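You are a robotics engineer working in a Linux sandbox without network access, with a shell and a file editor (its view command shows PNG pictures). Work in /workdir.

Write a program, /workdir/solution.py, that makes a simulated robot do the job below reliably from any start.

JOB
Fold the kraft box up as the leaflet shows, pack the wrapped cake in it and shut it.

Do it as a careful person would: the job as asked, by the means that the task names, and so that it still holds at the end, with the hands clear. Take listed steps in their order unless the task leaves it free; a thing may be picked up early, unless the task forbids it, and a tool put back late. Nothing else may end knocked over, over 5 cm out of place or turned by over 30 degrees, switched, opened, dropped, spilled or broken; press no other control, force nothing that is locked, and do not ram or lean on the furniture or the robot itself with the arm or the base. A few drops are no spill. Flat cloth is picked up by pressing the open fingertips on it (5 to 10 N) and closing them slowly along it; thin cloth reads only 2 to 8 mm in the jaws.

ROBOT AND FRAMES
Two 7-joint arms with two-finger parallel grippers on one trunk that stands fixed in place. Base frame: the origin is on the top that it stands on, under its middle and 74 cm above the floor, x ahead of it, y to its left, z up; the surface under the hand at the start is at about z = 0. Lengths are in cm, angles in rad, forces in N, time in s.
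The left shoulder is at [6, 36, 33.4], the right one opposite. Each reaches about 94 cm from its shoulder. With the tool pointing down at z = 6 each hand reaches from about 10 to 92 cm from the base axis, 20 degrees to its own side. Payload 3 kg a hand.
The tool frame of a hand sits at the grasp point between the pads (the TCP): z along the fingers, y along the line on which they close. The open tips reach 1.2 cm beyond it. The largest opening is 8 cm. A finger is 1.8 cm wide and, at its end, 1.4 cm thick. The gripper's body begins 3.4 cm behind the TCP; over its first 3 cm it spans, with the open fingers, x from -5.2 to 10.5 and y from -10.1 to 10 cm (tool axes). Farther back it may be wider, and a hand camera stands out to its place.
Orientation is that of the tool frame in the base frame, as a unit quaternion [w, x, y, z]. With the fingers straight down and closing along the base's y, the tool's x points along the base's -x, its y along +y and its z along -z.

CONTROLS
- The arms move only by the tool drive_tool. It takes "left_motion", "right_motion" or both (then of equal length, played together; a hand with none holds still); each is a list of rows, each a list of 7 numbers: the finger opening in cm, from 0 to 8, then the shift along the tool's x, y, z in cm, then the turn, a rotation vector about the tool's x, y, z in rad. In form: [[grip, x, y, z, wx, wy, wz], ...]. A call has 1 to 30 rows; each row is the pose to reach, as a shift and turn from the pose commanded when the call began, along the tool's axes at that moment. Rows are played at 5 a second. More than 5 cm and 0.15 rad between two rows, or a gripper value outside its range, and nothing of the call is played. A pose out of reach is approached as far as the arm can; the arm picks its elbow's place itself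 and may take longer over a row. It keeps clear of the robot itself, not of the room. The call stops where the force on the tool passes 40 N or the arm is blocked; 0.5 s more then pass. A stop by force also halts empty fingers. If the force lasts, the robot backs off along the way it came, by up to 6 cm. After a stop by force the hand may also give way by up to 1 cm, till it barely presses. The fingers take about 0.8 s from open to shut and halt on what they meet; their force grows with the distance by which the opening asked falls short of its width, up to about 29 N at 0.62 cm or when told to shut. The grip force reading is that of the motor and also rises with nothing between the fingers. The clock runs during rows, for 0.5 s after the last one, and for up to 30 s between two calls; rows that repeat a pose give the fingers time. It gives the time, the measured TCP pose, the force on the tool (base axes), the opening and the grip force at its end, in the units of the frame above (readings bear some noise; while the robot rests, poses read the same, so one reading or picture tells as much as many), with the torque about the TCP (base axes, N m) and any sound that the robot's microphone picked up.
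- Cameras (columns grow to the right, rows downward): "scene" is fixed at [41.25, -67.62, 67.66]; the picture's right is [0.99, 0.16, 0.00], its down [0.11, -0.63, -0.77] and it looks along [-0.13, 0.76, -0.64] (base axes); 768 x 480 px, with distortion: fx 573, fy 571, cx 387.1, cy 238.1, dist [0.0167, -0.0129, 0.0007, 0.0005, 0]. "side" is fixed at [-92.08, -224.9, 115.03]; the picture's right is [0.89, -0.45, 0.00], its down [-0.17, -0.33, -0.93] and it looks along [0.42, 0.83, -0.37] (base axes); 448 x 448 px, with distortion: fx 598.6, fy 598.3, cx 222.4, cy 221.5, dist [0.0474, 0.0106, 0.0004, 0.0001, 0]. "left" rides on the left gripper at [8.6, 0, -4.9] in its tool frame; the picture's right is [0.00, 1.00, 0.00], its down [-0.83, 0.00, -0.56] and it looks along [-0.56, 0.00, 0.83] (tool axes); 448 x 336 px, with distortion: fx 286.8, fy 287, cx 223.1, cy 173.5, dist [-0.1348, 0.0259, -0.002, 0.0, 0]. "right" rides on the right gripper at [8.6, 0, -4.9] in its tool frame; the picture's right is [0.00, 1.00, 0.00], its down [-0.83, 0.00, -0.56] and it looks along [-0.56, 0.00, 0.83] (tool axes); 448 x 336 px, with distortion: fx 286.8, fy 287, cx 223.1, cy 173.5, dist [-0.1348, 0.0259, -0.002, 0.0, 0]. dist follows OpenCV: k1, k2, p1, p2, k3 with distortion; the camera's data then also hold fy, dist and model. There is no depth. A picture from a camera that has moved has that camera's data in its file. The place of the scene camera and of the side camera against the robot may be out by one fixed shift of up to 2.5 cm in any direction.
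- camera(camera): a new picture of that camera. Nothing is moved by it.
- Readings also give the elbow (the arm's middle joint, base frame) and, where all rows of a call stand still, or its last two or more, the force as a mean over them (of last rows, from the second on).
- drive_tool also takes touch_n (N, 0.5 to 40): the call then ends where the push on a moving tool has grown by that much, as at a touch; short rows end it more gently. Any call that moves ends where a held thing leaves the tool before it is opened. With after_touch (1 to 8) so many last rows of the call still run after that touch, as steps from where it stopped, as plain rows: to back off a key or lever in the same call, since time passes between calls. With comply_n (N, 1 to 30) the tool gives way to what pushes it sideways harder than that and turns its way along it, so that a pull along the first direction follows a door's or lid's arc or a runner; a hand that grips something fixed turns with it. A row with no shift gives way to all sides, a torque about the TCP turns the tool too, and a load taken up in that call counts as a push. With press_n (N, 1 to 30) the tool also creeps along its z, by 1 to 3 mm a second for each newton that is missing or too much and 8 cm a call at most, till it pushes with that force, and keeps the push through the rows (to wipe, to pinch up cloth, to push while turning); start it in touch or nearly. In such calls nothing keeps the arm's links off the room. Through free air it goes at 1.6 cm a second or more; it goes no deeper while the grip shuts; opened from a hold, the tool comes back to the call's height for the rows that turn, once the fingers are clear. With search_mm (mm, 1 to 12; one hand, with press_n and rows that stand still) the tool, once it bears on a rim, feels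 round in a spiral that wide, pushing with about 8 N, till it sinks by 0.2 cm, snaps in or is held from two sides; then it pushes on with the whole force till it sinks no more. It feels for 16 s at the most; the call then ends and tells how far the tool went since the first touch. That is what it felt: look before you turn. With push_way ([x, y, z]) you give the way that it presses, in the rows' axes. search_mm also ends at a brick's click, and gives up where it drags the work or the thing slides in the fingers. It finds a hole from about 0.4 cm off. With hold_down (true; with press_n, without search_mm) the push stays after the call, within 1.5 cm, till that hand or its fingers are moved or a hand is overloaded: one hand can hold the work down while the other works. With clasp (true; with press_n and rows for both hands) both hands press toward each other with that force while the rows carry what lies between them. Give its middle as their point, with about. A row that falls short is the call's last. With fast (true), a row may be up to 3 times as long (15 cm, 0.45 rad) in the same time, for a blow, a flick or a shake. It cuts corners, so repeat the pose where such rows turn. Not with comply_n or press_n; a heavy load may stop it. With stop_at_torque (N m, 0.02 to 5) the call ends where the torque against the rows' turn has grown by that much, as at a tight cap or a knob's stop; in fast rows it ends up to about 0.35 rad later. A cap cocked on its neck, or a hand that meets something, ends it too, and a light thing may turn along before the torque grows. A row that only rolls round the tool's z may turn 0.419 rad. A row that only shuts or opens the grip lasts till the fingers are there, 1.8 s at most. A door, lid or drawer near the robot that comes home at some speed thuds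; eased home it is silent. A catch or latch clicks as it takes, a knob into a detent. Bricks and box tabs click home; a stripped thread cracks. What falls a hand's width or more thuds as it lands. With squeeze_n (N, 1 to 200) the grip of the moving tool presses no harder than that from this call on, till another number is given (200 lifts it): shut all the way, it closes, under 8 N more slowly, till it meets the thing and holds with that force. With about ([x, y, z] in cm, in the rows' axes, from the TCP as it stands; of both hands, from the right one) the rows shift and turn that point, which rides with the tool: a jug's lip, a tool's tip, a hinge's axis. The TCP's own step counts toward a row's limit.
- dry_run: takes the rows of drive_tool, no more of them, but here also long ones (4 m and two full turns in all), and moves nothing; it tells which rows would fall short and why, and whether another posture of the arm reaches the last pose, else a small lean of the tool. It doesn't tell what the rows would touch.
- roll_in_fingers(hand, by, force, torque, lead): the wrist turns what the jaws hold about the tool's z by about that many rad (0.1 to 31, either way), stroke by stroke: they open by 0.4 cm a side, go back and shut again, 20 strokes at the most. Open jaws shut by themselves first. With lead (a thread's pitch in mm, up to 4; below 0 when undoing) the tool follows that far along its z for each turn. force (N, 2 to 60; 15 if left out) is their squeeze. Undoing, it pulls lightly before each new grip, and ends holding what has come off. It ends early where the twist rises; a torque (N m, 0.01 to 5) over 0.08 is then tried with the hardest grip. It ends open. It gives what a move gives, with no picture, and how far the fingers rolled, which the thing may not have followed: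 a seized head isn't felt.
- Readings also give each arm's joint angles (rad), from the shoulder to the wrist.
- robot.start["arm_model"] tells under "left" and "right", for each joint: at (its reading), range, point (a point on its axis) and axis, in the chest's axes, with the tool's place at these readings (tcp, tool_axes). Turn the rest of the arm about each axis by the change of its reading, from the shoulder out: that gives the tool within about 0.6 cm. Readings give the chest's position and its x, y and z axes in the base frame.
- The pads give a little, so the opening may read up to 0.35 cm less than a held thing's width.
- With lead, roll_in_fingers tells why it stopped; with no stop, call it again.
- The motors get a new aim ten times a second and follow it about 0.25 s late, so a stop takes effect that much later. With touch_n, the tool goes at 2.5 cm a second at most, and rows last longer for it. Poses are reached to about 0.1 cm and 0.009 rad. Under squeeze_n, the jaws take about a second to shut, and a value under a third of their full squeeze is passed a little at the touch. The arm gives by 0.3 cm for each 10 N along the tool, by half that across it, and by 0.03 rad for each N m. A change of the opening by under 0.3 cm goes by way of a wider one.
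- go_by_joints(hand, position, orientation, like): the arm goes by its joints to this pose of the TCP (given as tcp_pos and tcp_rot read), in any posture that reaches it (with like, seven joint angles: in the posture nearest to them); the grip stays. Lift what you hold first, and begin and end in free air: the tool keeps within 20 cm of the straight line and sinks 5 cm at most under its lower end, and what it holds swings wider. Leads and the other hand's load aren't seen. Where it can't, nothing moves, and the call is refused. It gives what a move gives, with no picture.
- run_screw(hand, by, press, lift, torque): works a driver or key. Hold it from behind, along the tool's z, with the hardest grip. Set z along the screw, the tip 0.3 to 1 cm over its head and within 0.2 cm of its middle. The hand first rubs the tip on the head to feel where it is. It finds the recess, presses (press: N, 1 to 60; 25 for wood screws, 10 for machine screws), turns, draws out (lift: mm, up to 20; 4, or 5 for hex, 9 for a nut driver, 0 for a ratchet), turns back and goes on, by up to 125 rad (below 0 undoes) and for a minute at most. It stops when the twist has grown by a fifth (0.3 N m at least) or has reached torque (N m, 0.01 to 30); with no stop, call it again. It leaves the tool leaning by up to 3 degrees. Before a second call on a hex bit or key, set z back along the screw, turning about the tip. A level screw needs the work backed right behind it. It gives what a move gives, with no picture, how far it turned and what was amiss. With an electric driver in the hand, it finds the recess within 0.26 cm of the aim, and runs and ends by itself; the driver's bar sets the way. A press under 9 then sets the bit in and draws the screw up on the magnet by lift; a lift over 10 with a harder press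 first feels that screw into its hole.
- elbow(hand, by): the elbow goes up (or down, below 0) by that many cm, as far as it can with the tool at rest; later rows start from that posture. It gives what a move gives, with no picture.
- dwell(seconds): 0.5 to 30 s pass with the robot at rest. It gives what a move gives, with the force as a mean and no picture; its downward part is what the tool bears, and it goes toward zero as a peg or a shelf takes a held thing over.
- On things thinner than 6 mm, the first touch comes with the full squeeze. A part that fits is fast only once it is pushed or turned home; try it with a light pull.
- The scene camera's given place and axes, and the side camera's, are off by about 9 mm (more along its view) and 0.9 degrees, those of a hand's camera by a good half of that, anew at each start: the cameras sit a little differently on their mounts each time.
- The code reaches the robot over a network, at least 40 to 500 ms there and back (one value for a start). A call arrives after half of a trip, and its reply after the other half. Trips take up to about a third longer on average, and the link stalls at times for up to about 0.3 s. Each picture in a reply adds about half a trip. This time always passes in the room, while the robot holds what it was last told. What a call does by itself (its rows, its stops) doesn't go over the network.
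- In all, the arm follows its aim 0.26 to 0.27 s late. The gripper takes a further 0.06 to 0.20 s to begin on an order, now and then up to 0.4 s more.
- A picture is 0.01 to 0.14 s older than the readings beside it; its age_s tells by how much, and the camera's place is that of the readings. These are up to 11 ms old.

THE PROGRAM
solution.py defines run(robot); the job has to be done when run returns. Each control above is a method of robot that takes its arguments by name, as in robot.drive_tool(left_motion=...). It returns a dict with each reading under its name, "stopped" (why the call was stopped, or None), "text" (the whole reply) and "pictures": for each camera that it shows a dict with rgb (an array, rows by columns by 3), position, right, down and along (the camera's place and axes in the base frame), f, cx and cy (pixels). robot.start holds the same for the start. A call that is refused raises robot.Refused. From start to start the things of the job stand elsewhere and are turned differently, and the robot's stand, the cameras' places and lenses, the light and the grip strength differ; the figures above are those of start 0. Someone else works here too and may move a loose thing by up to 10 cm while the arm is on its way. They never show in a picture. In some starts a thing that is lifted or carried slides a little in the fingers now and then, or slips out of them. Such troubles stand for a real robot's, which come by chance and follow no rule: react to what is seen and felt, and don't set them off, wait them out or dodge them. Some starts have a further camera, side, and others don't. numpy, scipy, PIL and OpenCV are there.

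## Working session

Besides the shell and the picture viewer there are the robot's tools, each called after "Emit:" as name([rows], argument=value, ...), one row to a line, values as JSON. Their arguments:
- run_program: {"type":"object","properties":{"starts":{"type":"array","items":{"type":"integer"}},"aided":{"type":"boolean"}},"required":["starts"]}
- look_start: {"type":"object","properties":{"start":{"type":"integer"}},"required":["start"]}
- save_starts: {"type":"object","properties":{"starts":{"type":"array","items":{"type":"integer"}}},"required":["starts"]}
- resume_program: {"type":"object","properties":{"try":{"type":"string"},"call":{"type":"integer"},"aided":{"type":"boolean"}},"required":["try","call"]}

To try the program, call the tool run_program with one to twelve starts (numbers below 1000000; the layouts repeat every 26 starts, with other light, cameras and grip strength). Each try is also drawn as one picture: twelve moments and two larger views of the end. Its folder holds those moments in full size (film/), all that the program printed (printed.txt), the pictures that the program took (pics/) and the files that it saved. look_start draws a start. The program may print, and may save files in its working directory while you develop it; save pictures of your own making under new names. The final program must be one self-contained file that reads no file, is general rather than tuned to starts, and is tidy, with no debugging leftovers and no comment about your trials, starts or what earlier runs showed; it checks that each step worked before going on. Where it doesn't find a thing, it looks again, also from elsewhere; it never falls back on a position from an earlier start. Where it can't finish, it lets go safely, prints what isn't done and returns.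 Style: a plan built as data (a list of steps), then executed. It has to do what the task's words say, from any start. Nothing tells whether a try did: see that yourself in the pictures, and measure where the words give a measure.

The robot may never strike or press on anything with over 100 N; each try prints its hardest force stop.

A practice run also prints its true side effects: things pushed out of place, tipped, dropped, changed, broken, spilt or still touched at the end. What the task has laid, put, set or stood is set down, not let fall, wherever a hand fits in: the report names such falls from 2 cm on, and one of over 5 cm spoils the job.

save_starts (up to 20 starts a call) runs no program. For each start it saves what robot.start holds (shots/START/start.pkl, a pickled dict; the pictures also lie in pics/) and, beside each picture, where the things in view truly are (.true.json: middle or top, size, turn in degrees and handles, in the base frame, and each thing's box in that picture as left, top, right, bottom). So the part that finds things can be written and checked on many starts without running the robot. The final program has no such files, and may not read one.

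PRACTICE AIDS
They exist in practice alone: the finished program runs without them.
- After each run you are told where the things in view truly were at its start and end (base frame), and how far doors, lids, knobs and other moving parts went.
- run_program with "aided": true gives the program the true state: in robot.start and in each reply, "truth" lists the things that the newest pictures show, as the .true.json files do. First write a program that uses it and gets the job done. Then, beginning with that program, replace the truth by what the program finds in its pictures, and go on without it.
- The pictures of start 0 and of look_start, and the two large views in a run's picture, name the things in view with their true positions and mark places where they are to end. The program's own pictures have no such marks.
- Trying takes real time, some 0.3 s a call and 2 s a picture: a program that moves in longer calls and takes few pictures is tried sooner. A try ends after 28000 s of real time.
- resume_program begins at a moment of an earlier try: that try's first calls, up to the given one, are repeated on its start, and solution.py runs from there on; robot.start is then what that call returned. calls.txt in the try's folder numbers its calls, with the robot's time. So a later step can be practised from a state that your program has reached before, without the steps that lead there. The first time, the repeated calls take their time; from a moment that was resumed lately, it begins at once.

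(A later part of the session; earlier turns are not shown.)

View /tmp/sheet0.png

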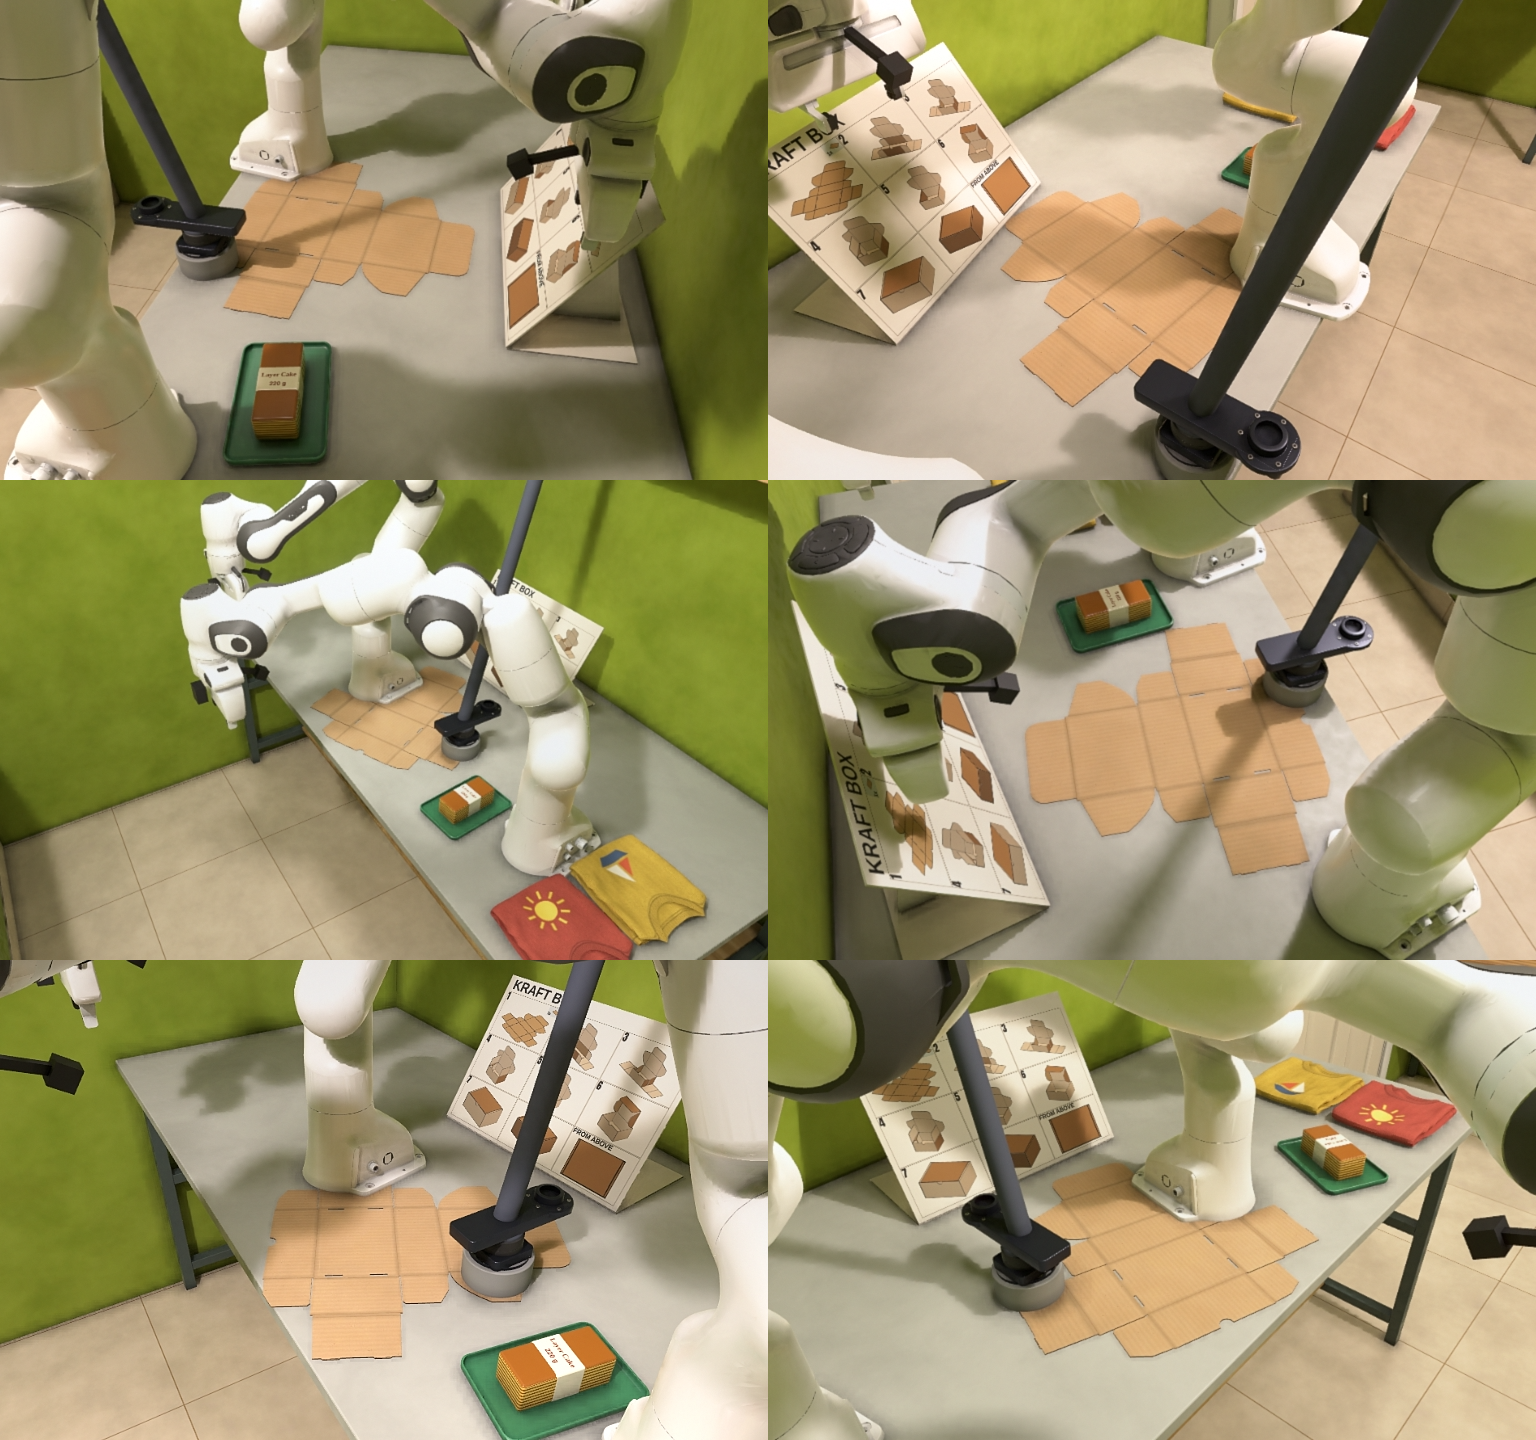

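View /tmp/sheet1.png

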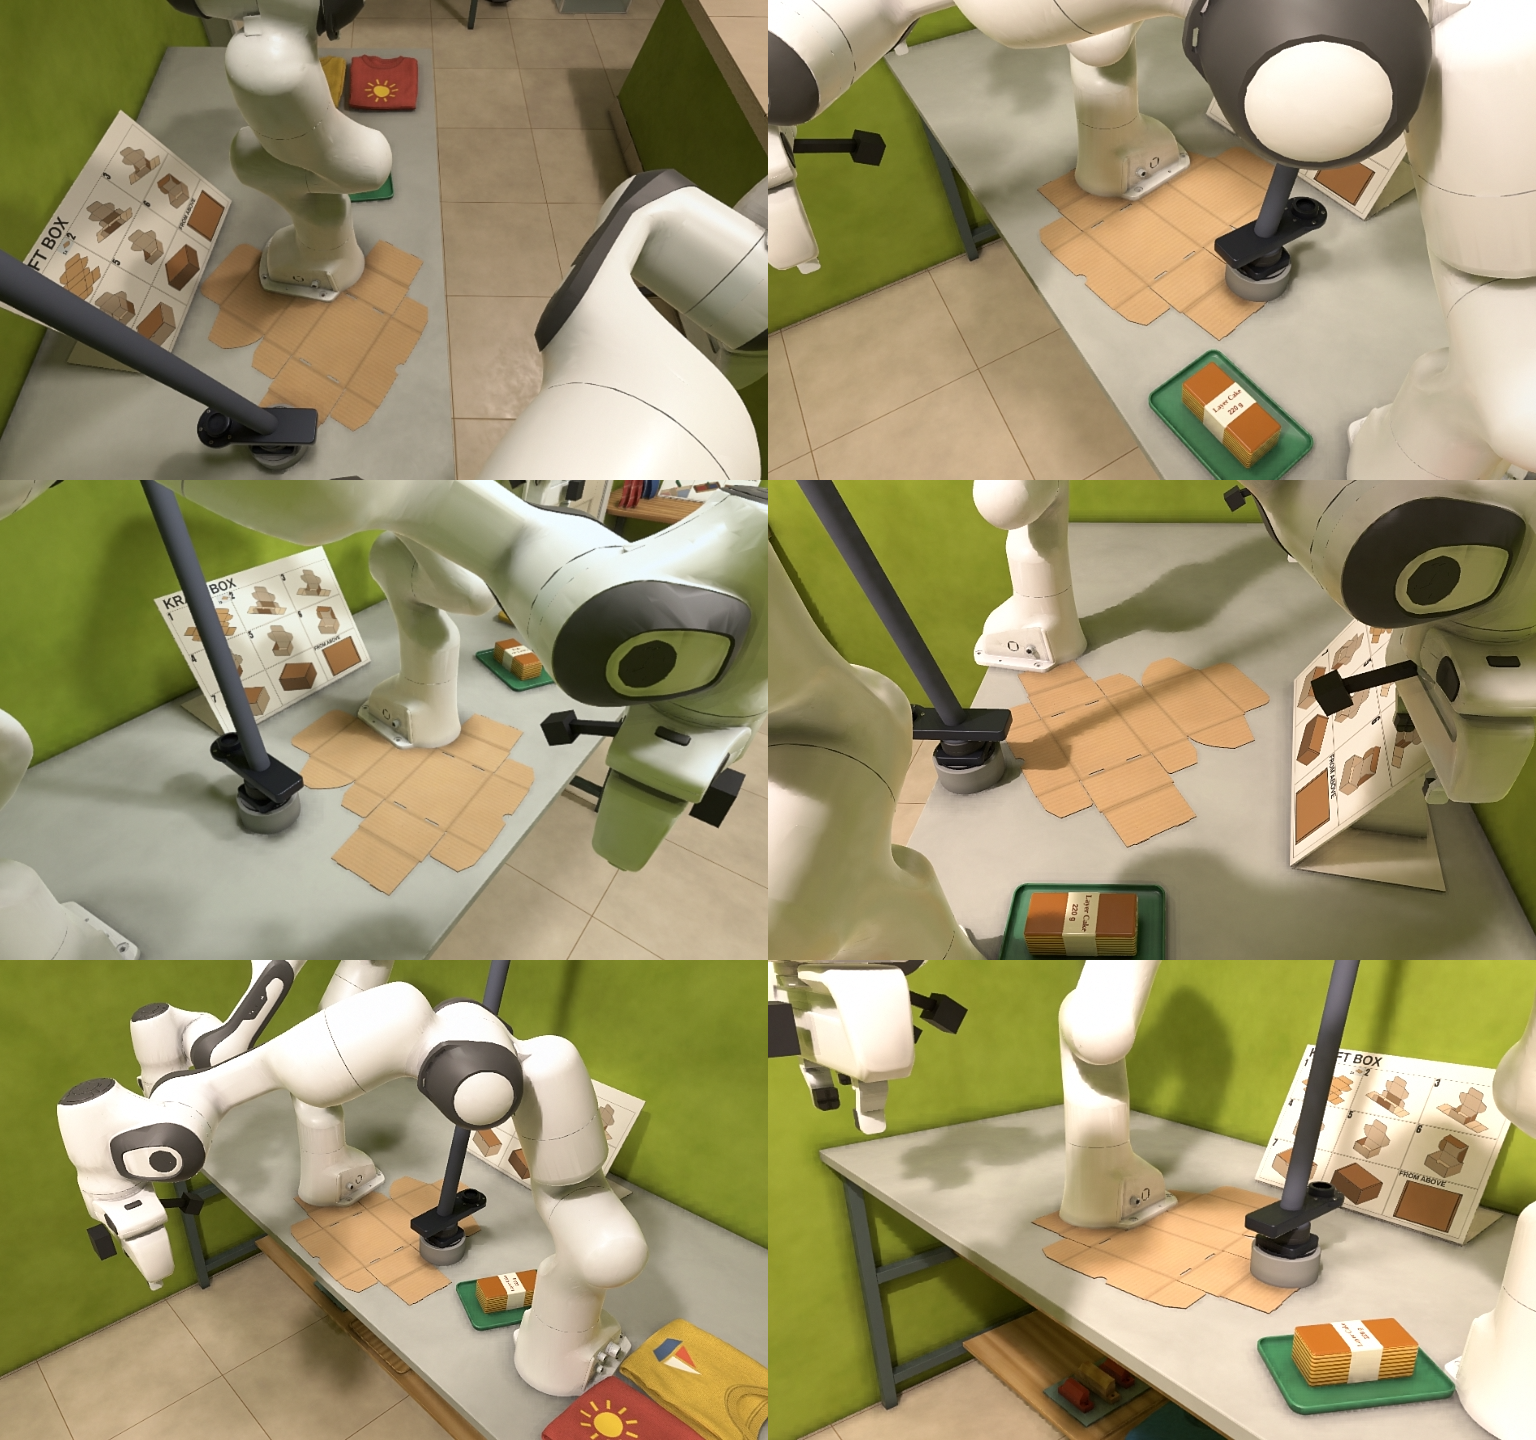

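View /tmp/sheet2.png

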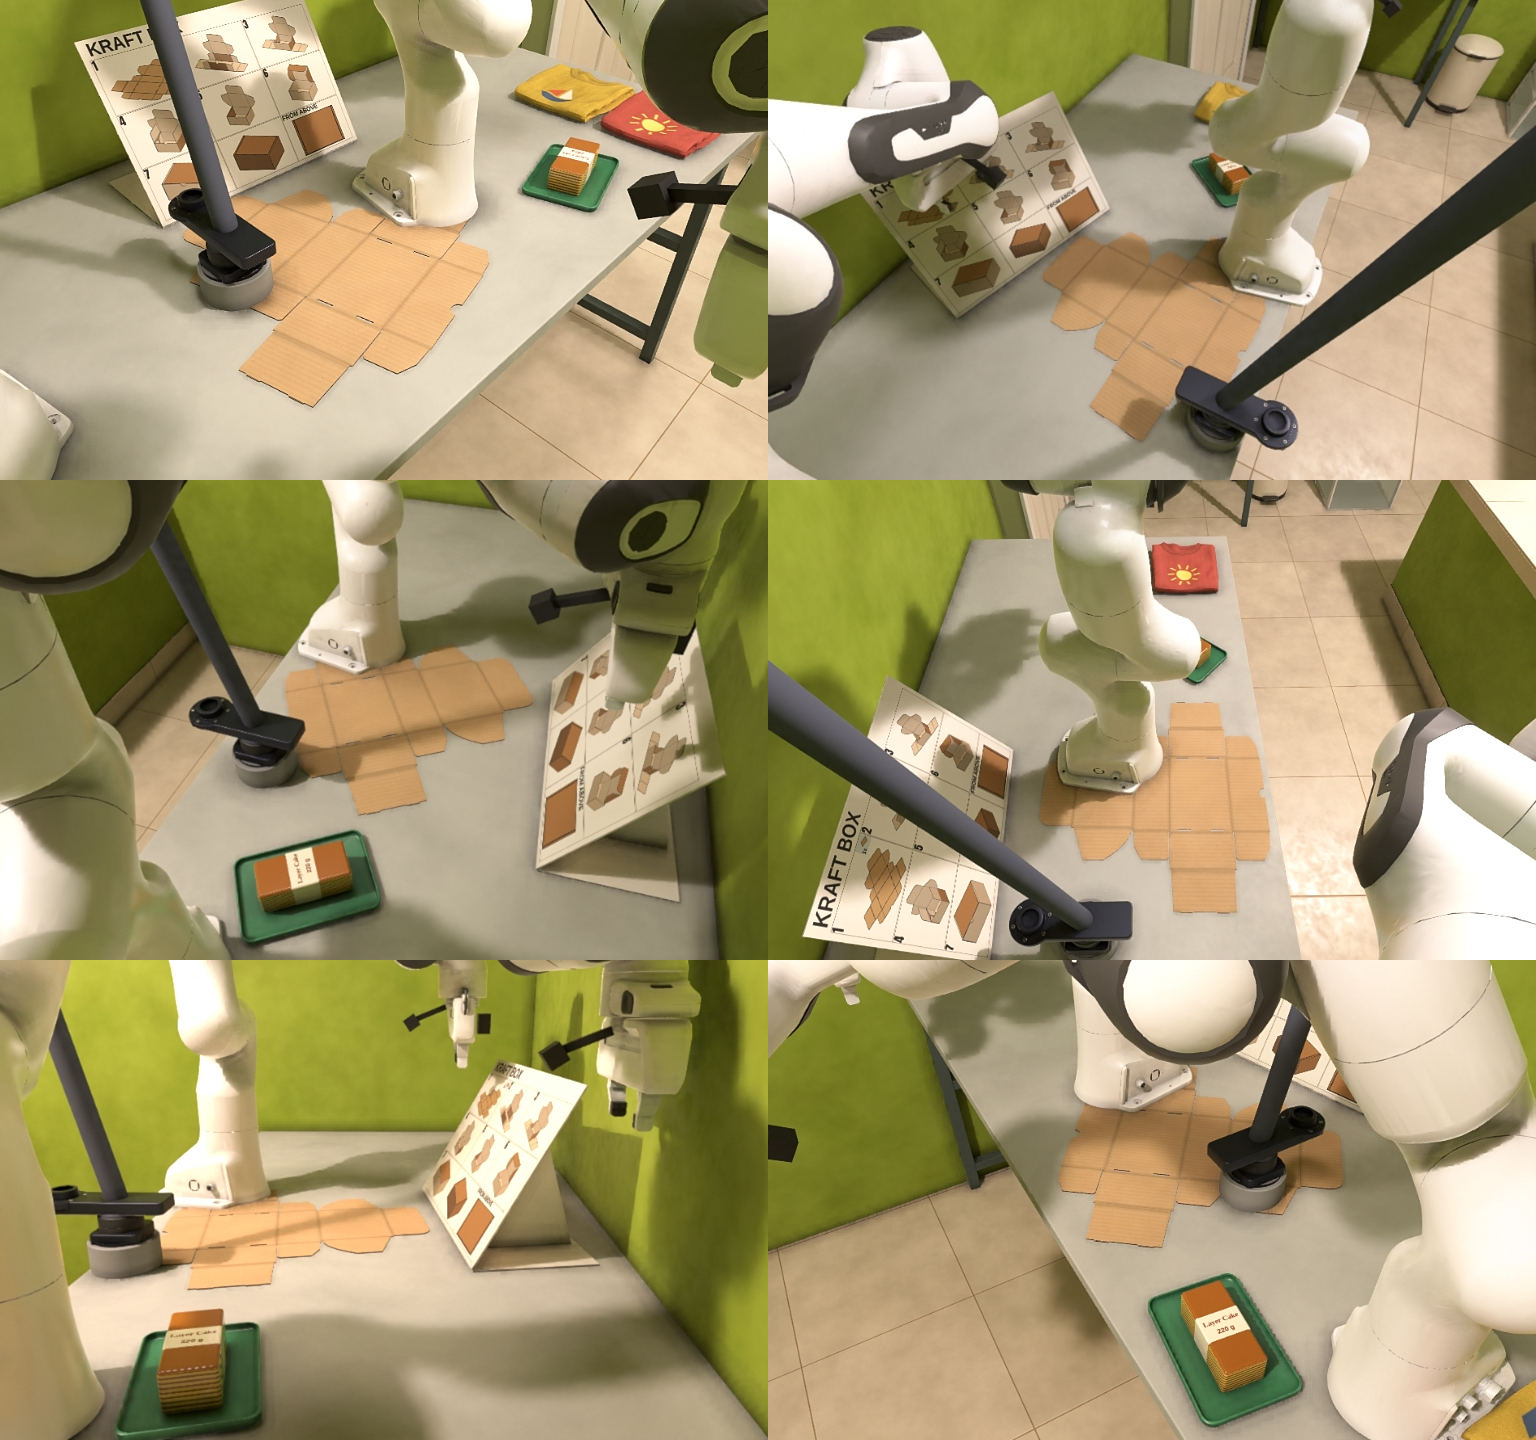

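View /tmp/sheet3.png

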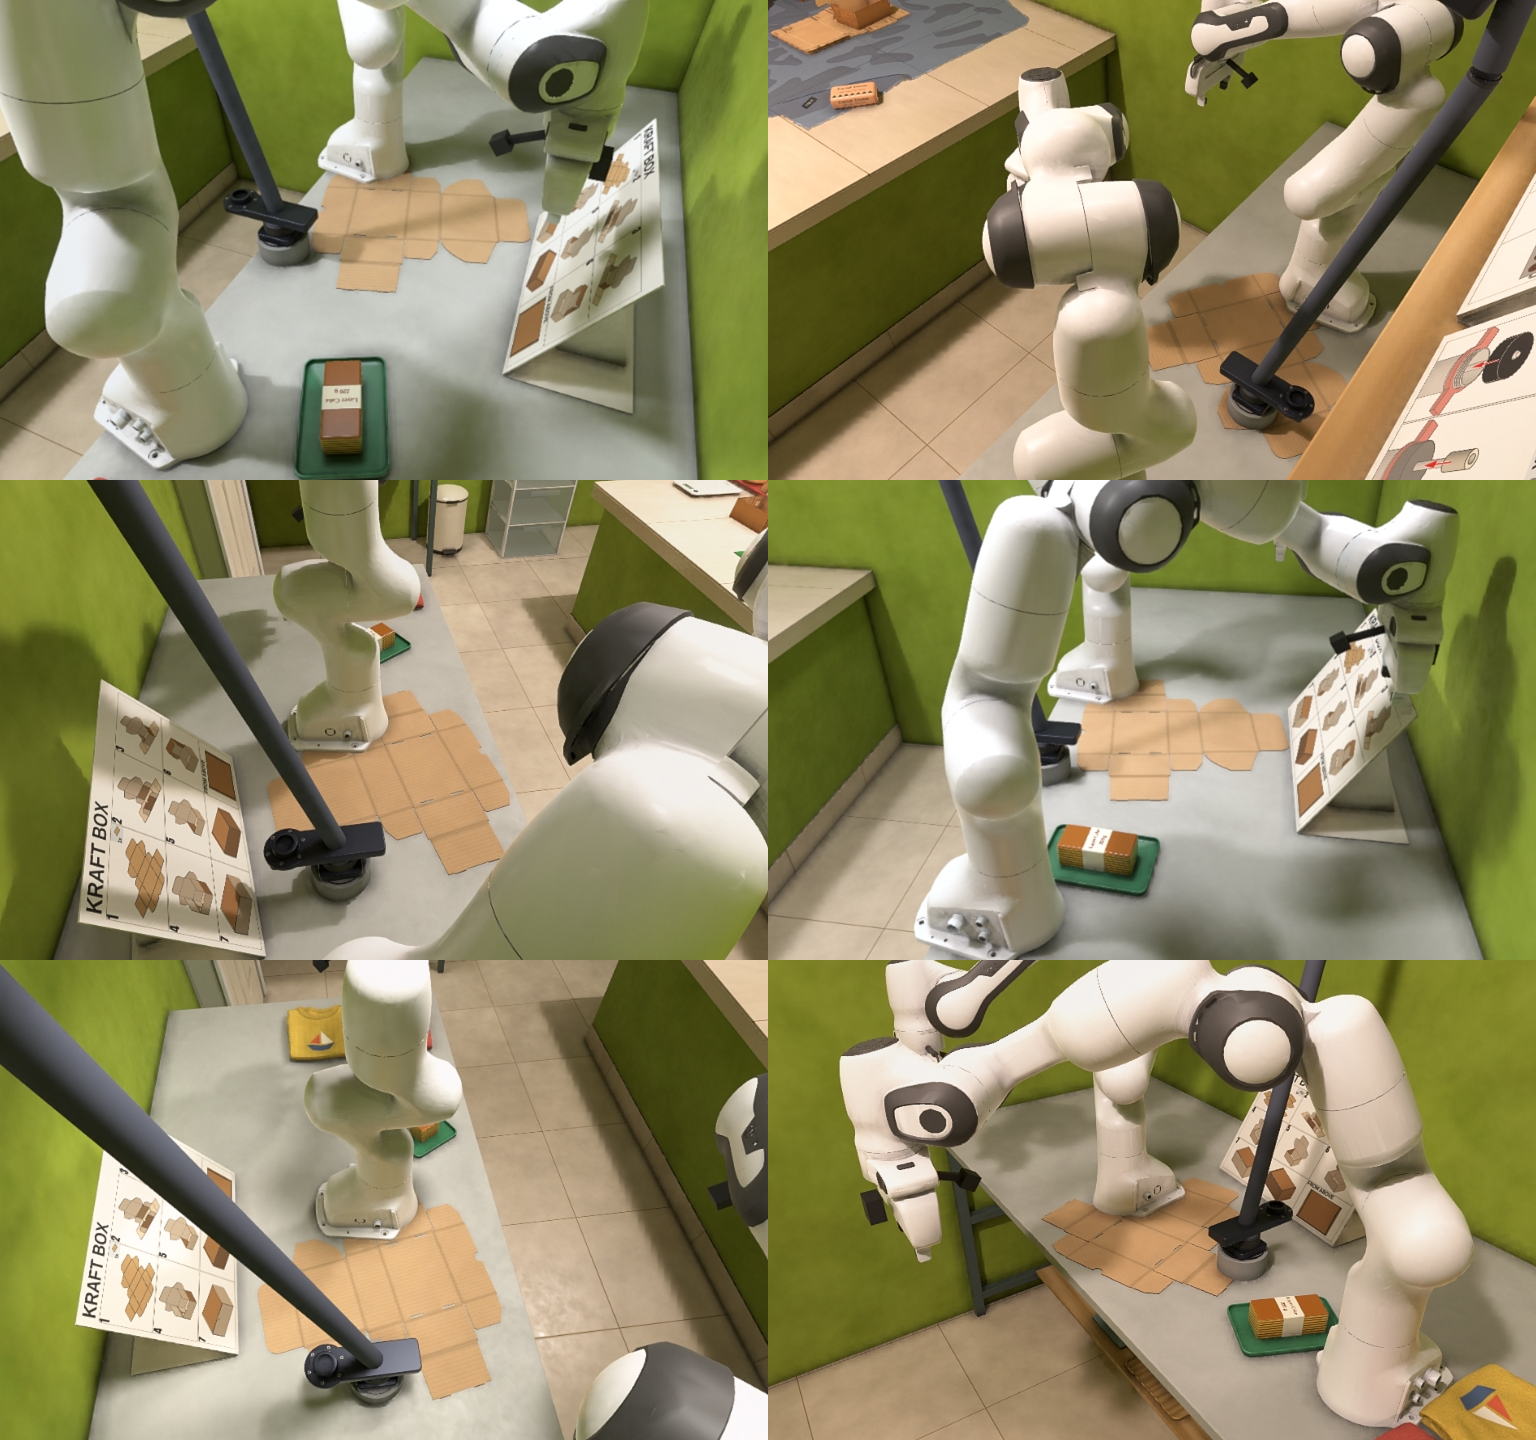

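```bash
cd /workdir; python3 -c "
import importlib.metadata as m
print([(d.metadata['Name'],d.version) for d in m.distributions()])"; which gcc g++ cc clang; 
cat > lib0.py <<'E'
import numpy as np
from scipy.spatial.transform import Rotation as Ro, Slerp
def q2R(q): return Ro.from_quat([q[1],q[2],q[3],q[0]]).as_matrix()
def R2q(R):
    q=Ro.from_matrix(R).as_quat(); return [float(q[3]),float(q[0]),float(q[1]),float(q[2])]
DOWN=np.diag([-1.,1,-1])
def rz(a): return Ro.from_rotvec([0,0,a]).as_matrix()
def ry(a): return Ro.from_rotvec([0,a,0]).as_matrix()
def rx(a): return Ro.from_rotvec([a,0,0]).as_matrix()
class Bot:
    def __init__(s,robot):
        s.r=robot; s.last=robot.start
        s.cmd={h:s.pose(h) for h in('left','right')}
        s.g={h:min(8,s.last[h+'_gripper_width']) for h in('left','right')}
    def pose(s,h): return np.array(s.last[h+'_tcp_pos'],float),q2R(s.last[h+'_tcp_rot'])
    def move(s,h,p,R=None,g=None,v=4.0,w=0.13,**kw):
        p0,R0=s.cmd[h]; p=np.array(p,float); R=R0 if R is None else R; g=s.g[h] if g is None else g
        rv=Ro.from_matrix(R0.T@R).as_rotvec()
        n=int(max(1,np.ceil(np.linalg.norm(p-p0)/v),np.ceil(np.linalg.norm(rv)/w)))
        P=[(p0+(p-p0)*k/n,R0@Ro.from_rotvec(rv*k/n).as_matrix()) for k in range(1,n+1)]
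        for i in range(0,n,30):
            pc,Rc=s.cmd[h]
            rows=[[g,*map(float,Rc.T@(a-pc)),*map(float,Ro.from_matrix(Rc.T@b).as_rotvec())] for a,b in P[i:i+30]]
            s.last=s.r.drive_tool(**{h+'_motion':rows},**kw)
            s.cmd[h]=P[i:i+30][-1]; s.g[h]=g
            if s.last['stopped']:
                print('STOP',s.last['stopped']); s.cmd[h]=s.pose(h); break
        return s.last
E
cat lib0.py > solution.py; cat >> solution.py <<'E'
def run(robot):
    b=Bot(robot)
    r=b.move('right',[45,-7,34]); print(r['text'], list(r['pictures']))
    b.move('left',[45,45,34])
    for y in (-2,11,23):
      for (x,z) in ((47,21),(53,28)):
        r=b.move('right',[x,y,z],ry(-0.3)@DOWN)
        r=robot.camera(camera='right')
    print(r['text'])
    b.move('right',[40,10,30],DOWN)
    b.move('right',[30,0,30],rz(1.57)@DOWN)
    r=robot.camera(camera='right')
    b.move('right',[27,12,28],rz(1.57)@ry(0.5)@DOWN)
    r=robot.camera(camera='right')
    print(r['text'])
E
```

```text
[('opencv-python-headless', '4.12.0.88'), ('PyOpenGL', '3.1.10'), ('scipy', '1.16.1'), ('pillow', '12.3.0'), ('fsspec', '2024.12.0'), ('numpy', '2.3.5'), ('absl-py', '2.2.2'), ('glfw', '2.10.0'), ('mujoco', '3.10.0'), ('etils', '1.12.0'), ('typing_extensions', '4.15.0'), ('importlib_resources', '6.4.4'), ('zipp', '3.21.0')]which: no gcc in (/usr/local/sbin:/usr/local/bin:/usr/sbin:/usr/bin:/sbin:/bin)
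which: no g++ in (/usr/local/sbin:/usr/local/bin:/usr/sbin:/usr/bin:/sbin:/bin)
which: no cc in (/usr/local/sbin:/usr/local/bin:/usr/sbin:/usr/bin:/sbin:/bin)
which: no clang in (/usr/local/sbin:/usr/local/bin:/usr/sbin:/usr/bin:/sbin:/bin)
```

Emit:
run_program(starts=[0], aided=true)

```text
start 0: the program ran to its end; ended at 18 s after 19 calls; force stops 0; side effects: none; picture: runs/003_start0/film.png
truly, at the start (base frame, cm): kraft box middle [13.4, 13.0, 0.1], turned -93.0 degrees; wrapped cake middle [21.4, -25.2, 2.7], turned 12.0 degrees; kraft box inside top [13.8, 13.0, 0.2], turned -93.0 degrees; box leaflet middle [60.4, 10.8, 13.3], turned -88.0 degrees; kraft box tuck flap middle [41.9, 11.6, 0.1], turned to -0.0 degrees (shut 90.0, open 0.0); kraft box right lid wing middle [32.2, 1.5, 0.1], turned to 0.0 degrees (shut 90.0, open 0.0); kraft box left lid wing middle [33.2, 22.5, 0.1], turned to 0.0 degrees (shut 90.0, open 0.0); kraft box lid middle [32.6, 12.0, 0.1], turned to -0.0 degrees (shut 90.0, open 0.0); kraft box right back ear middle [22.3, 1.4, 0.1], turned to 0.0 degrees (shut 90.0, open 0.0); kraft box left back ear middle [23.4, 23.6, 0.1], turned to 0.0 degrees (shut 90.0, open 0.0)
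truly, at the end (base frame, cm): kraft box middle [13.4, 13.0, 0.1], turned -93.0 degrees; wrapped cake middle [21.4, -25.2, 2.7], turned 12.0 degrees; kraft box inside top [13.8, 13.0, 0.2], turned -93.0 degrees; kraft box back wall middle [23.1, 12.5, 0.1], turned to -0.0 degrees (shut 90.0, open 0.0); kraft box lid middle [32.6, 12.0, 0.1], turned to -0.0 degrees (shut 90.0, open 0.0); kraft box right back ear middle [22.3, 1.4, 0.1], turned to 0.0 degrees (shut 90.0, open 0.0); kraft box right lid wing middle [32.2, 1.5, 0.1], turned to 0.0 degrees (shut 90.0, open 0.0); kraft box left back ear middle [23.4, 23.6, 0.1], turned to 0.0 degrees (shut 90.0, open 0.0); kraft box left lid wing middle [33.2, 22.5, 0.1], turned to 0.0 degrees (shut 90.0, open 0.0); kraft box tuck flap middle [41.9, 11.6, 0.1], turned to -0.0 degrees (shut 90.0, open 0.0); kraft box right outer wall middle [12.8, 0.8, 0.1], turned to 0.0 degrees (shut 90.0, open 0.0); kraft box left outer wall middle [13.9, 25.2, 0.1], turned to -0.0 degrees (shut 90.0, open 0.0); kraft box right wall top middle [12.6, -3.0, 0.1], turned to 0.0 degrees (shut 90.0, open 0.0); kraft box left wall top middle [14.1, 29.0, 0.1], turned to 0.0 degrees (shut 90.0, open 0.0); kraft box front wall middle [3.7, 13.5, 0.1], turned to 0.0 degrees (shut 90.0, open 0.0); kraft box right inner wall middle [12.4, -6.8, 0.1], turned to 0.0 degrees (shut 90.0, open 0.0)
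truly, parts that move: kraft box tuck flap turns from 90 (shut) to 0 (open) degrees: -0 at the start, -0 to -0 on the way, -0 at the end; kraft box right lid wing turns from 90 (shut) to 0 (open) degrees: 0 at the start, 0 to 0 on the way, 0 at the end; kraft box left lid wing turns from 90 (shut) to 0 (open) degrees: 0 at the start, 0 to 0 on the way, 0 at the end; kraft box lid turns from 90 (shut) to 0 (open) degrees: -0 at the start, -0 to -0 on the way, -0 at the end; kraft box right back ear turns from 90 (shut) to 0 (open) degrees: 0 at the start, 0 to 0 on the way, 0 at the end; kraft box left back ear turns from 90 (shut) to 0 (open) degrees: 0 at the start, 0 to 0 on the way, 0 at the end; kraft box back wall turns from 90 (shut) to 0 (open) degrees: -0 at the start, -0 to -0 on the way, -0 at the end; kraft box right outer wall turns from 90 (shut) to 0 (open) degrees: 0 at the start, 0 to 0 on the way, 0 at the end
time_s: 1.7
left_tcp_pos: [55.55, 34.0, 29.7]
left_tcp_rot: [0.0, 0.0, 1.0, 0.0]
left_contact_force: [-0.2, 1.0, 0.2]
left_torque: [0.01, 0.01, 0.01]
left_gripper_width: 7.96
left_grip_force: 0.0
left_joint angles: [0.035, -0.113, 0.005, 2.297, 0.002, 0.958, 0.04]
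left_elbow: [10.49, 35.93, 65.58]
right_tcp_pos: [44.83, -6.84, 34.03]
right_tcp_rot: [0.002, 0.0, 1.0, 0.0]
right_contact_force: [0.4, -0.3, -0.5]
right_torque: [-0.04, 0.02, 0.0]
right_gripper_width: 8.01
right_grip_force: 0.2
right_joint angles: [0.496, -0.194, 0.141, 2.265, 0.028, 1.065, 0.623]
right_elbow: [7.32, -34.1, 66.13]
right joints allow a turn about the tool's z of: [1.396, -4.363]
chest position: [0.0, -0.0, 33.4]
chest axes: [[1.0, 0.0, 0.0], [0.0, 1.0, 0.0], [0.0, 0.0, 1.0]] []
taken
taken
```

```bash
cd /workdir; ls -R runs/003_start0 | head -70; cat runs/003_start0/calls.txt | cut -c1-200
```

```text
runs/003_start0:
calls.txt
film
film.png
pics
printed.txt
solution.py

runs/003_start0/film:
00_0s.png
01_0s.png
02_6s.png
03_6s.png
04_6s.png
05_12s.png
06_12s.png
07_18s.png
08_18s.png
09_18s.png
10_18s.png
11_18s.png

runs/003_start0/pics:
000_left.json
000_left.png
000_right.json
000_right.png
000_scene.json
000_scene.png
000_side.json
000_side.png
004_right.json
004_right.png
007_right.json
007_right.png
009_right.json
009_right.png
011_right.json
011_right.png
013_right.json
013_right.png
016_right.json
016_right.png
019_right.json
019_right.png
022_right.json
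022_right.png
1 1.7 s drive_tool
2 3.1 s drive_tool
3 4.5 s drive_tool
4 4.5 s camera
5 5.8 s drive_tool
6 5.8 s camera
7 7.3 s drive_tool
8 7.4 s camera
9 8.8 s drive_tool
10 8.8 s camera
11 10.2 s drive_tool
12 10.3 s camera
13 11.6 s drive_tool
14 11.6 s camera
15 13.3 s drive_tool
16 16.5 s drive_tool
17 16.6 s camera
18 18.0 s drive_tool
19 18.1 s camera
```

View /workdir/runs/003_start0/film.png

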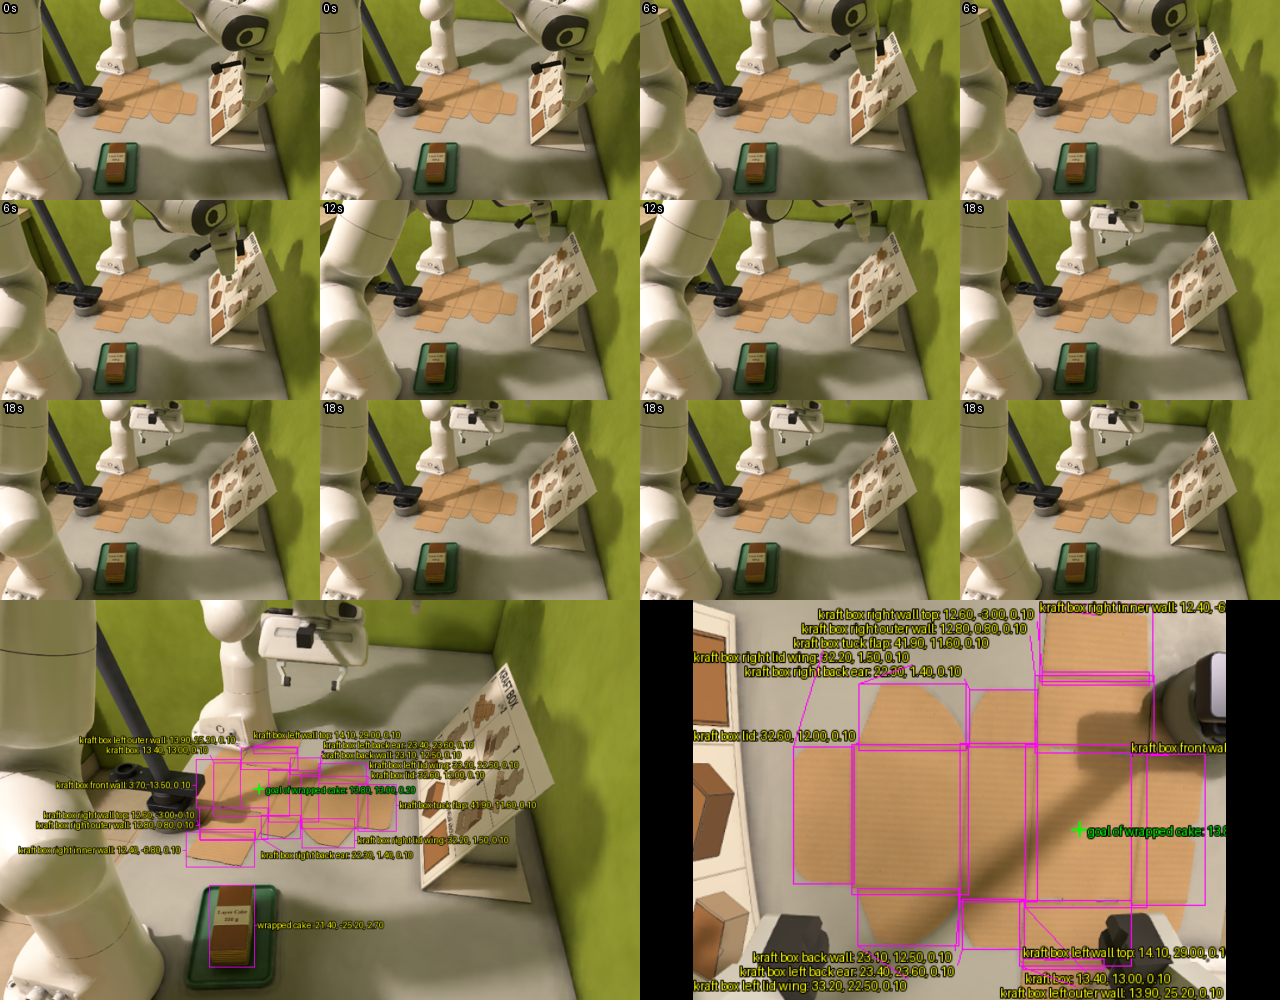

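```bash
cd /workdir; python3 -c "
from PIL import Image
W=Image.new('RGB',(448*3*1,336*2))
for (n,i,j) in (('016',0,0),('013',0,1),('011',1,0),('009',1,1),('007',2,0),('004',2,1)):
    W.paste(Image.open(f'runs/003_start0/pics/{n}_right.png').rotate(180),(i*448,j*336))
W=W.resize((2016,1008),Image.LANCZOS);W.save('/tmp/a.png')"
```

```text
(no output)
```

View /tmp/a.png

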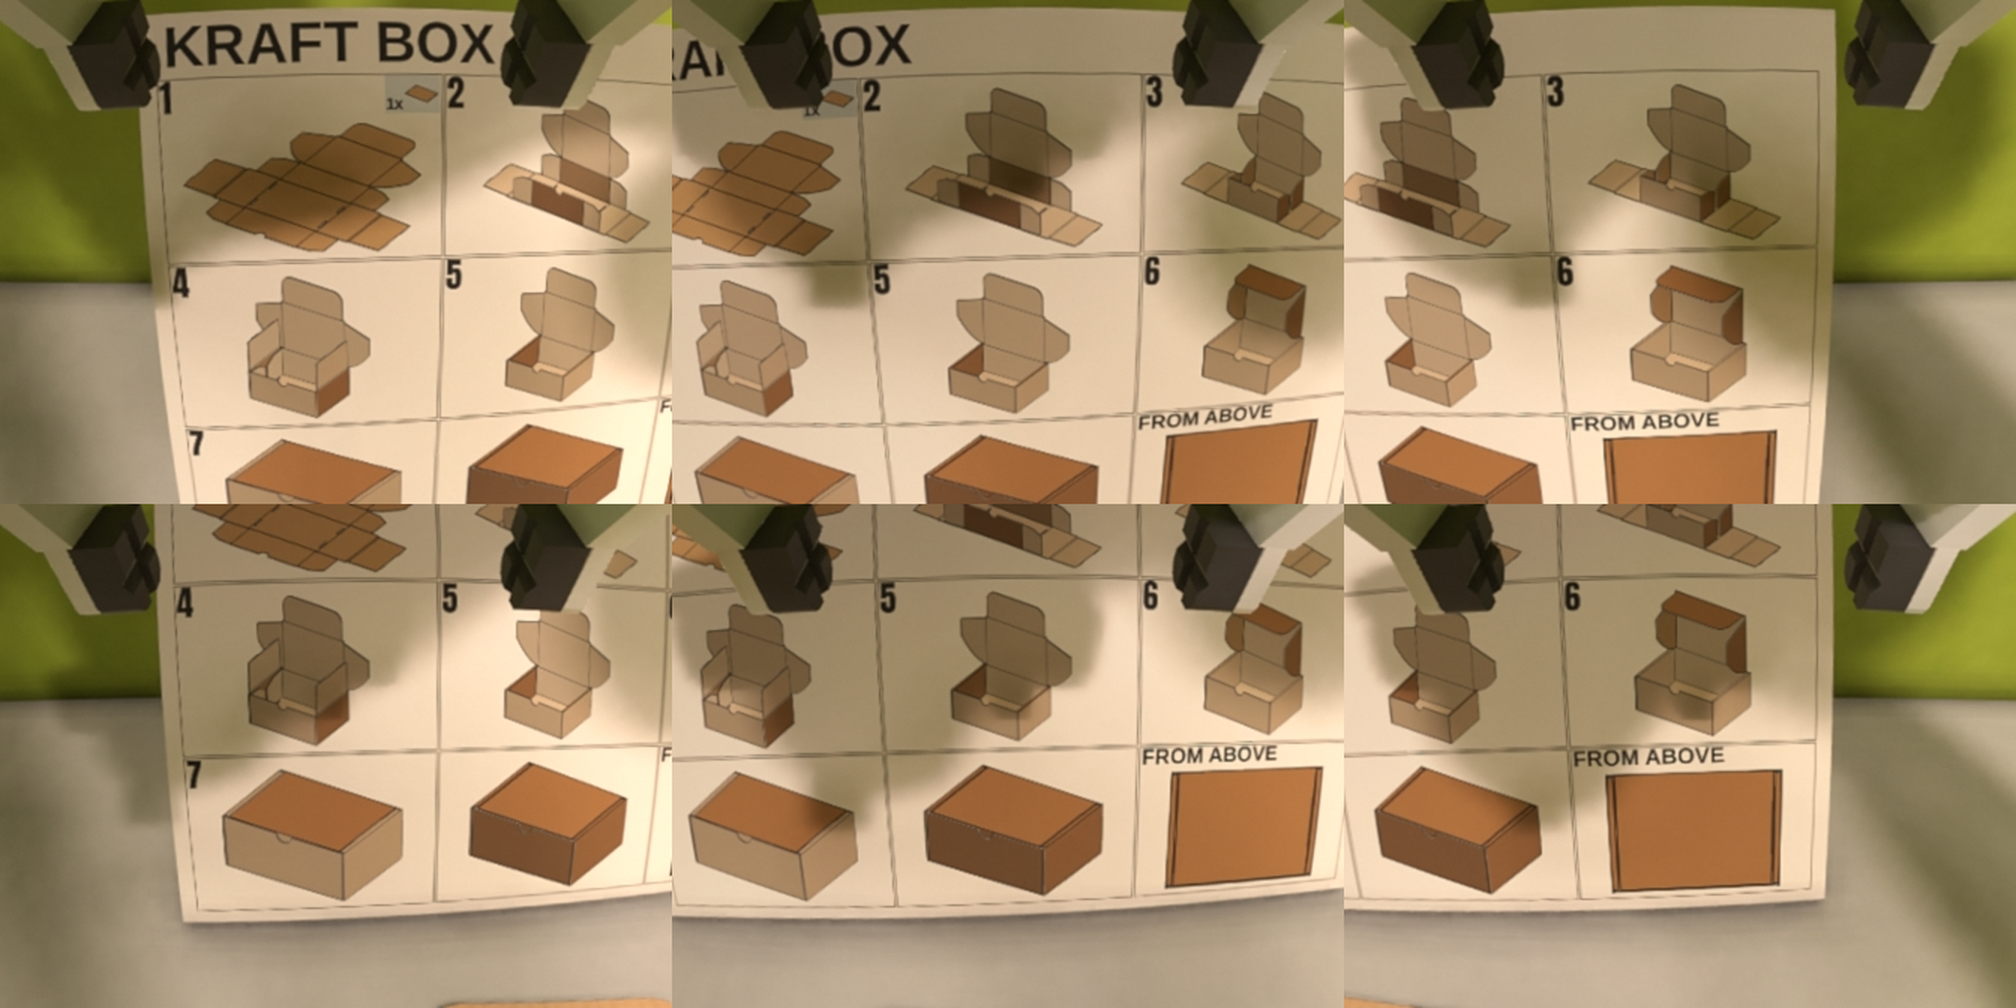

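```bash
cd /workdir; cat > geo.py <<'E'
import json,pickle,numpy as np,collections
acc=collections.defaultdict(lambda:collections.defaultdict(list))
for s in range(26):
    t={}
    for c in ('scene','side','left','right'):
        for x in json.load(open(f'shots/{s}/pics/000_{c}.true.json'))['things']: t[x['name']]=x
    b=t['kraft box']; c=np.array(b['centre']); 
    far=t.get('kraft box tuck flap') or t.get('kraft box lid')
    a=np.radians(b['yaw'])
    if 'kraft box tuck flap' in t:
        d=np.array(t['kraft box tuck flap']['centre'])-c; a=np.arctan2(d[1],d[0])-np.pi/2
    R=np.array([[np.cos(a),-np.sin(a),0],[np.sin(a),np.cos(a),0],[0,0,1]])
    print(s,round(np.degrees(a),1),b['yaw'],end='; ')
    for n,x in t.items():
        if n.startswith('kraft'):
            for k in('centre','pivot','top'):
                if k in x: acc[n][k].append(R.T@(np.array(x[k])-c))
            if 'handles' in x: acc[n]['h'].append(R.T@(np.array(x['handles'][0])-c))
            if 'axis' in x: acc[n]['axis'].append(R.T@np.array(x['axis']))
            if 'shut_open' in x: acc[n]['so'].append(x['shut_open'])
print()
for n in sorted(acc):
    print(n,len(next(iter(acc[n].values()))),{k:np.round(np.mean(v,0),2).tolist() for k,v in acc[n].items()})
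E
python3 geo.py; python3 -c "
from PIL import Image
W=Image.new('RGB',(448*2,336))
for i,n in enumerate(('019','022')): W.paste(Image.open(f'runs/003_start0/pics/{n}_right.png'),(i*448,0))
W.resize((1792,672),Image.LANCZOS).save('/tmp/a.png')"
```

```text
0 -92.8 -93.0; 1 -99.3 -99.0; 2 115.0 115.0; 3 -96.6 -97.0; 4 62.0 62.0; 5 72.0 72.0; 6 60.0 60.0; 7 100.0 100.0; 8 94.0 94.0; 9 -58.6 -59.0; 10 87.0 87.0; 11 98.0 98.0; 12 104.0 104.0; 13 -95.6 -96.0; 14 -57.3 -57.0; 15 88.0 88.0; 16 -78.7 -79.0; 17 51.0 51.0; 18 -74.2 -74.0; 19 56.0 56.0; 20 101.0 101.0; 21 -81.5 -82.0; 22 100.0 100.0; 23 109.0 109.0; 24 -118.5 -118.0; 25 113.0 113.0; 
kraft box 26 {'centre': [0.0, 0.0, 0.0]}
kraft box back wall 6 {'centre': [-0.01, 9.7, 0.0], 'pivot': [-0.0, 6.1, 0.0], 'axis': [1.0, -0.0, 0.0], 'so': [90.0, 0.0]}
kraft box front wall 3 {'centre': [0.12, -9.68, 0.0], 'pivot': [0.07, -6.11, 0.0], 'axis': [-1.0, -0.01, 0.0], 'so': [90.0, 0.0]}
kraft box inside 26 {'top': [-0.0, 0.4, 0.1]}
kraft box left back ear 9 {'centre': [-11.09, 9.54, 0.0], 'pivot': [-8.35, 9.73, 0.0], 'h': [-13.24, 9.14, 0.0], 'axis': [0.0, 1.0, 0.0], 'so': [90.0, 0.0]}
kraft box left front ear 9 {'centre': [-11.06, -9.55, 0.0], 'pivot': [-8.32, -9.75, 0.0], 'h': [-13.22, -9.16, 0.0], 'axis': [-0.0, 1.0, 0.0], 'so': [90.0, 0.0]}
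kraft box left inner wall 9 {'centre': [-19.82, -0.06, 0.0], 'pivot': [-16.24, -0.04, 0.0], 'h': [-22.59, -0.04, 0.0], 'axis': [-0.0, 1.0, 0.0], 'so': [90.0, 0.0]}
kraft box left lid wing 10 {'centre': [-10.5, 19.38, 0.0], 'pivot': [-7.75, 19.18, 0.0], 'h': [-13.37, 20.58, 0.0], 'axis': [0.0, 1.0, 0.0], 'so': [90.0, 0.0]}
kraft box left outer wall 9 {'centre': [-12.21, -0.05, 0.0], 'pivot': [-8.58, -0.05, 0.0], 'axis': [-0.0, 1.0, 0.0], 'so': [90.0, 0.0]}
kraft box left wall top 8 {'centre': [-16.0, -0.03, 0.0], 'pivot': [-15.77, -0.03, 0.0], 'axis': [-0.0, 1.0, 0.0], 'so': [90.0, 0.0]}
kraft box lid 10 {'centre': [-0.01, 19.29, 0.0], 'pivot': [-0.01, 13.28, 0.0], 'axis': [1.0, -0.0, 0.0], 'so': [90.0, 0.0]}
kraft box right back ear 6 {'centre': [11.09, 9.5, 0.0], 'pivot': [8.32, 9.75, 0.0], 'h': [13.23, 9.15, 0.0], 'axis': [-0.0, -1.0, 0.0], 'so': [90.0, 0.0]}
kraft box right front ear 3 {'centre': [11.1, -9.56, 0.0], 'pivot': [8.35, -9.72, 0.0], 'h': [13.24, -9.16, 0.0], 'axis': [-0.0, -1.0, 0.0], 'so': [90.0, 0.0]}
kraft box right inner wall 5 {'centre': [19.81, 0.06, 0.0], 'pivot': [16.26, 0.06, 0.0], 'h': [22.6, 0.06, 0.0], 'axis': [0.0, -1.0, 0.0], 'so': [90.0, 0.0]}
kraft box right lid wing 9 {'centre': [10.49, 19.39, 0.0], 'pivot': [7.74, 19.2, 0.0], 'h': [13.36, 20.56, 0.0], 'axis': [-0.0, -1.0, 0.0], 'so': [90.0, 0.0]}
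kraft box right outer wall 3 {'centre': [12.23, 0.02, 0.0], 'pivot': [8.58, 0.06, 0.0], 'axis': [-0.0, -1.0, 0.0], 'so': [90.0, 0.0]}
kraft box right wall top 4 {'centre': [16.02, 0.02, 0.0], 'pivot': [15.77, 0.07, 0.0], 'axis': [-0.0, -1.0, 0.0], 'so': [90.0, 0.0]}
kraft box tuck flap 10 {'centre': [0.0, 28.55, 0.0], 'pivot': [-0.01, 25.25, 0.0], 'h': [-0.0, 31.07, 0.0], 'axis': [1.0, -0.0, 0.0], 'so': [90.0, 0.0]}
```

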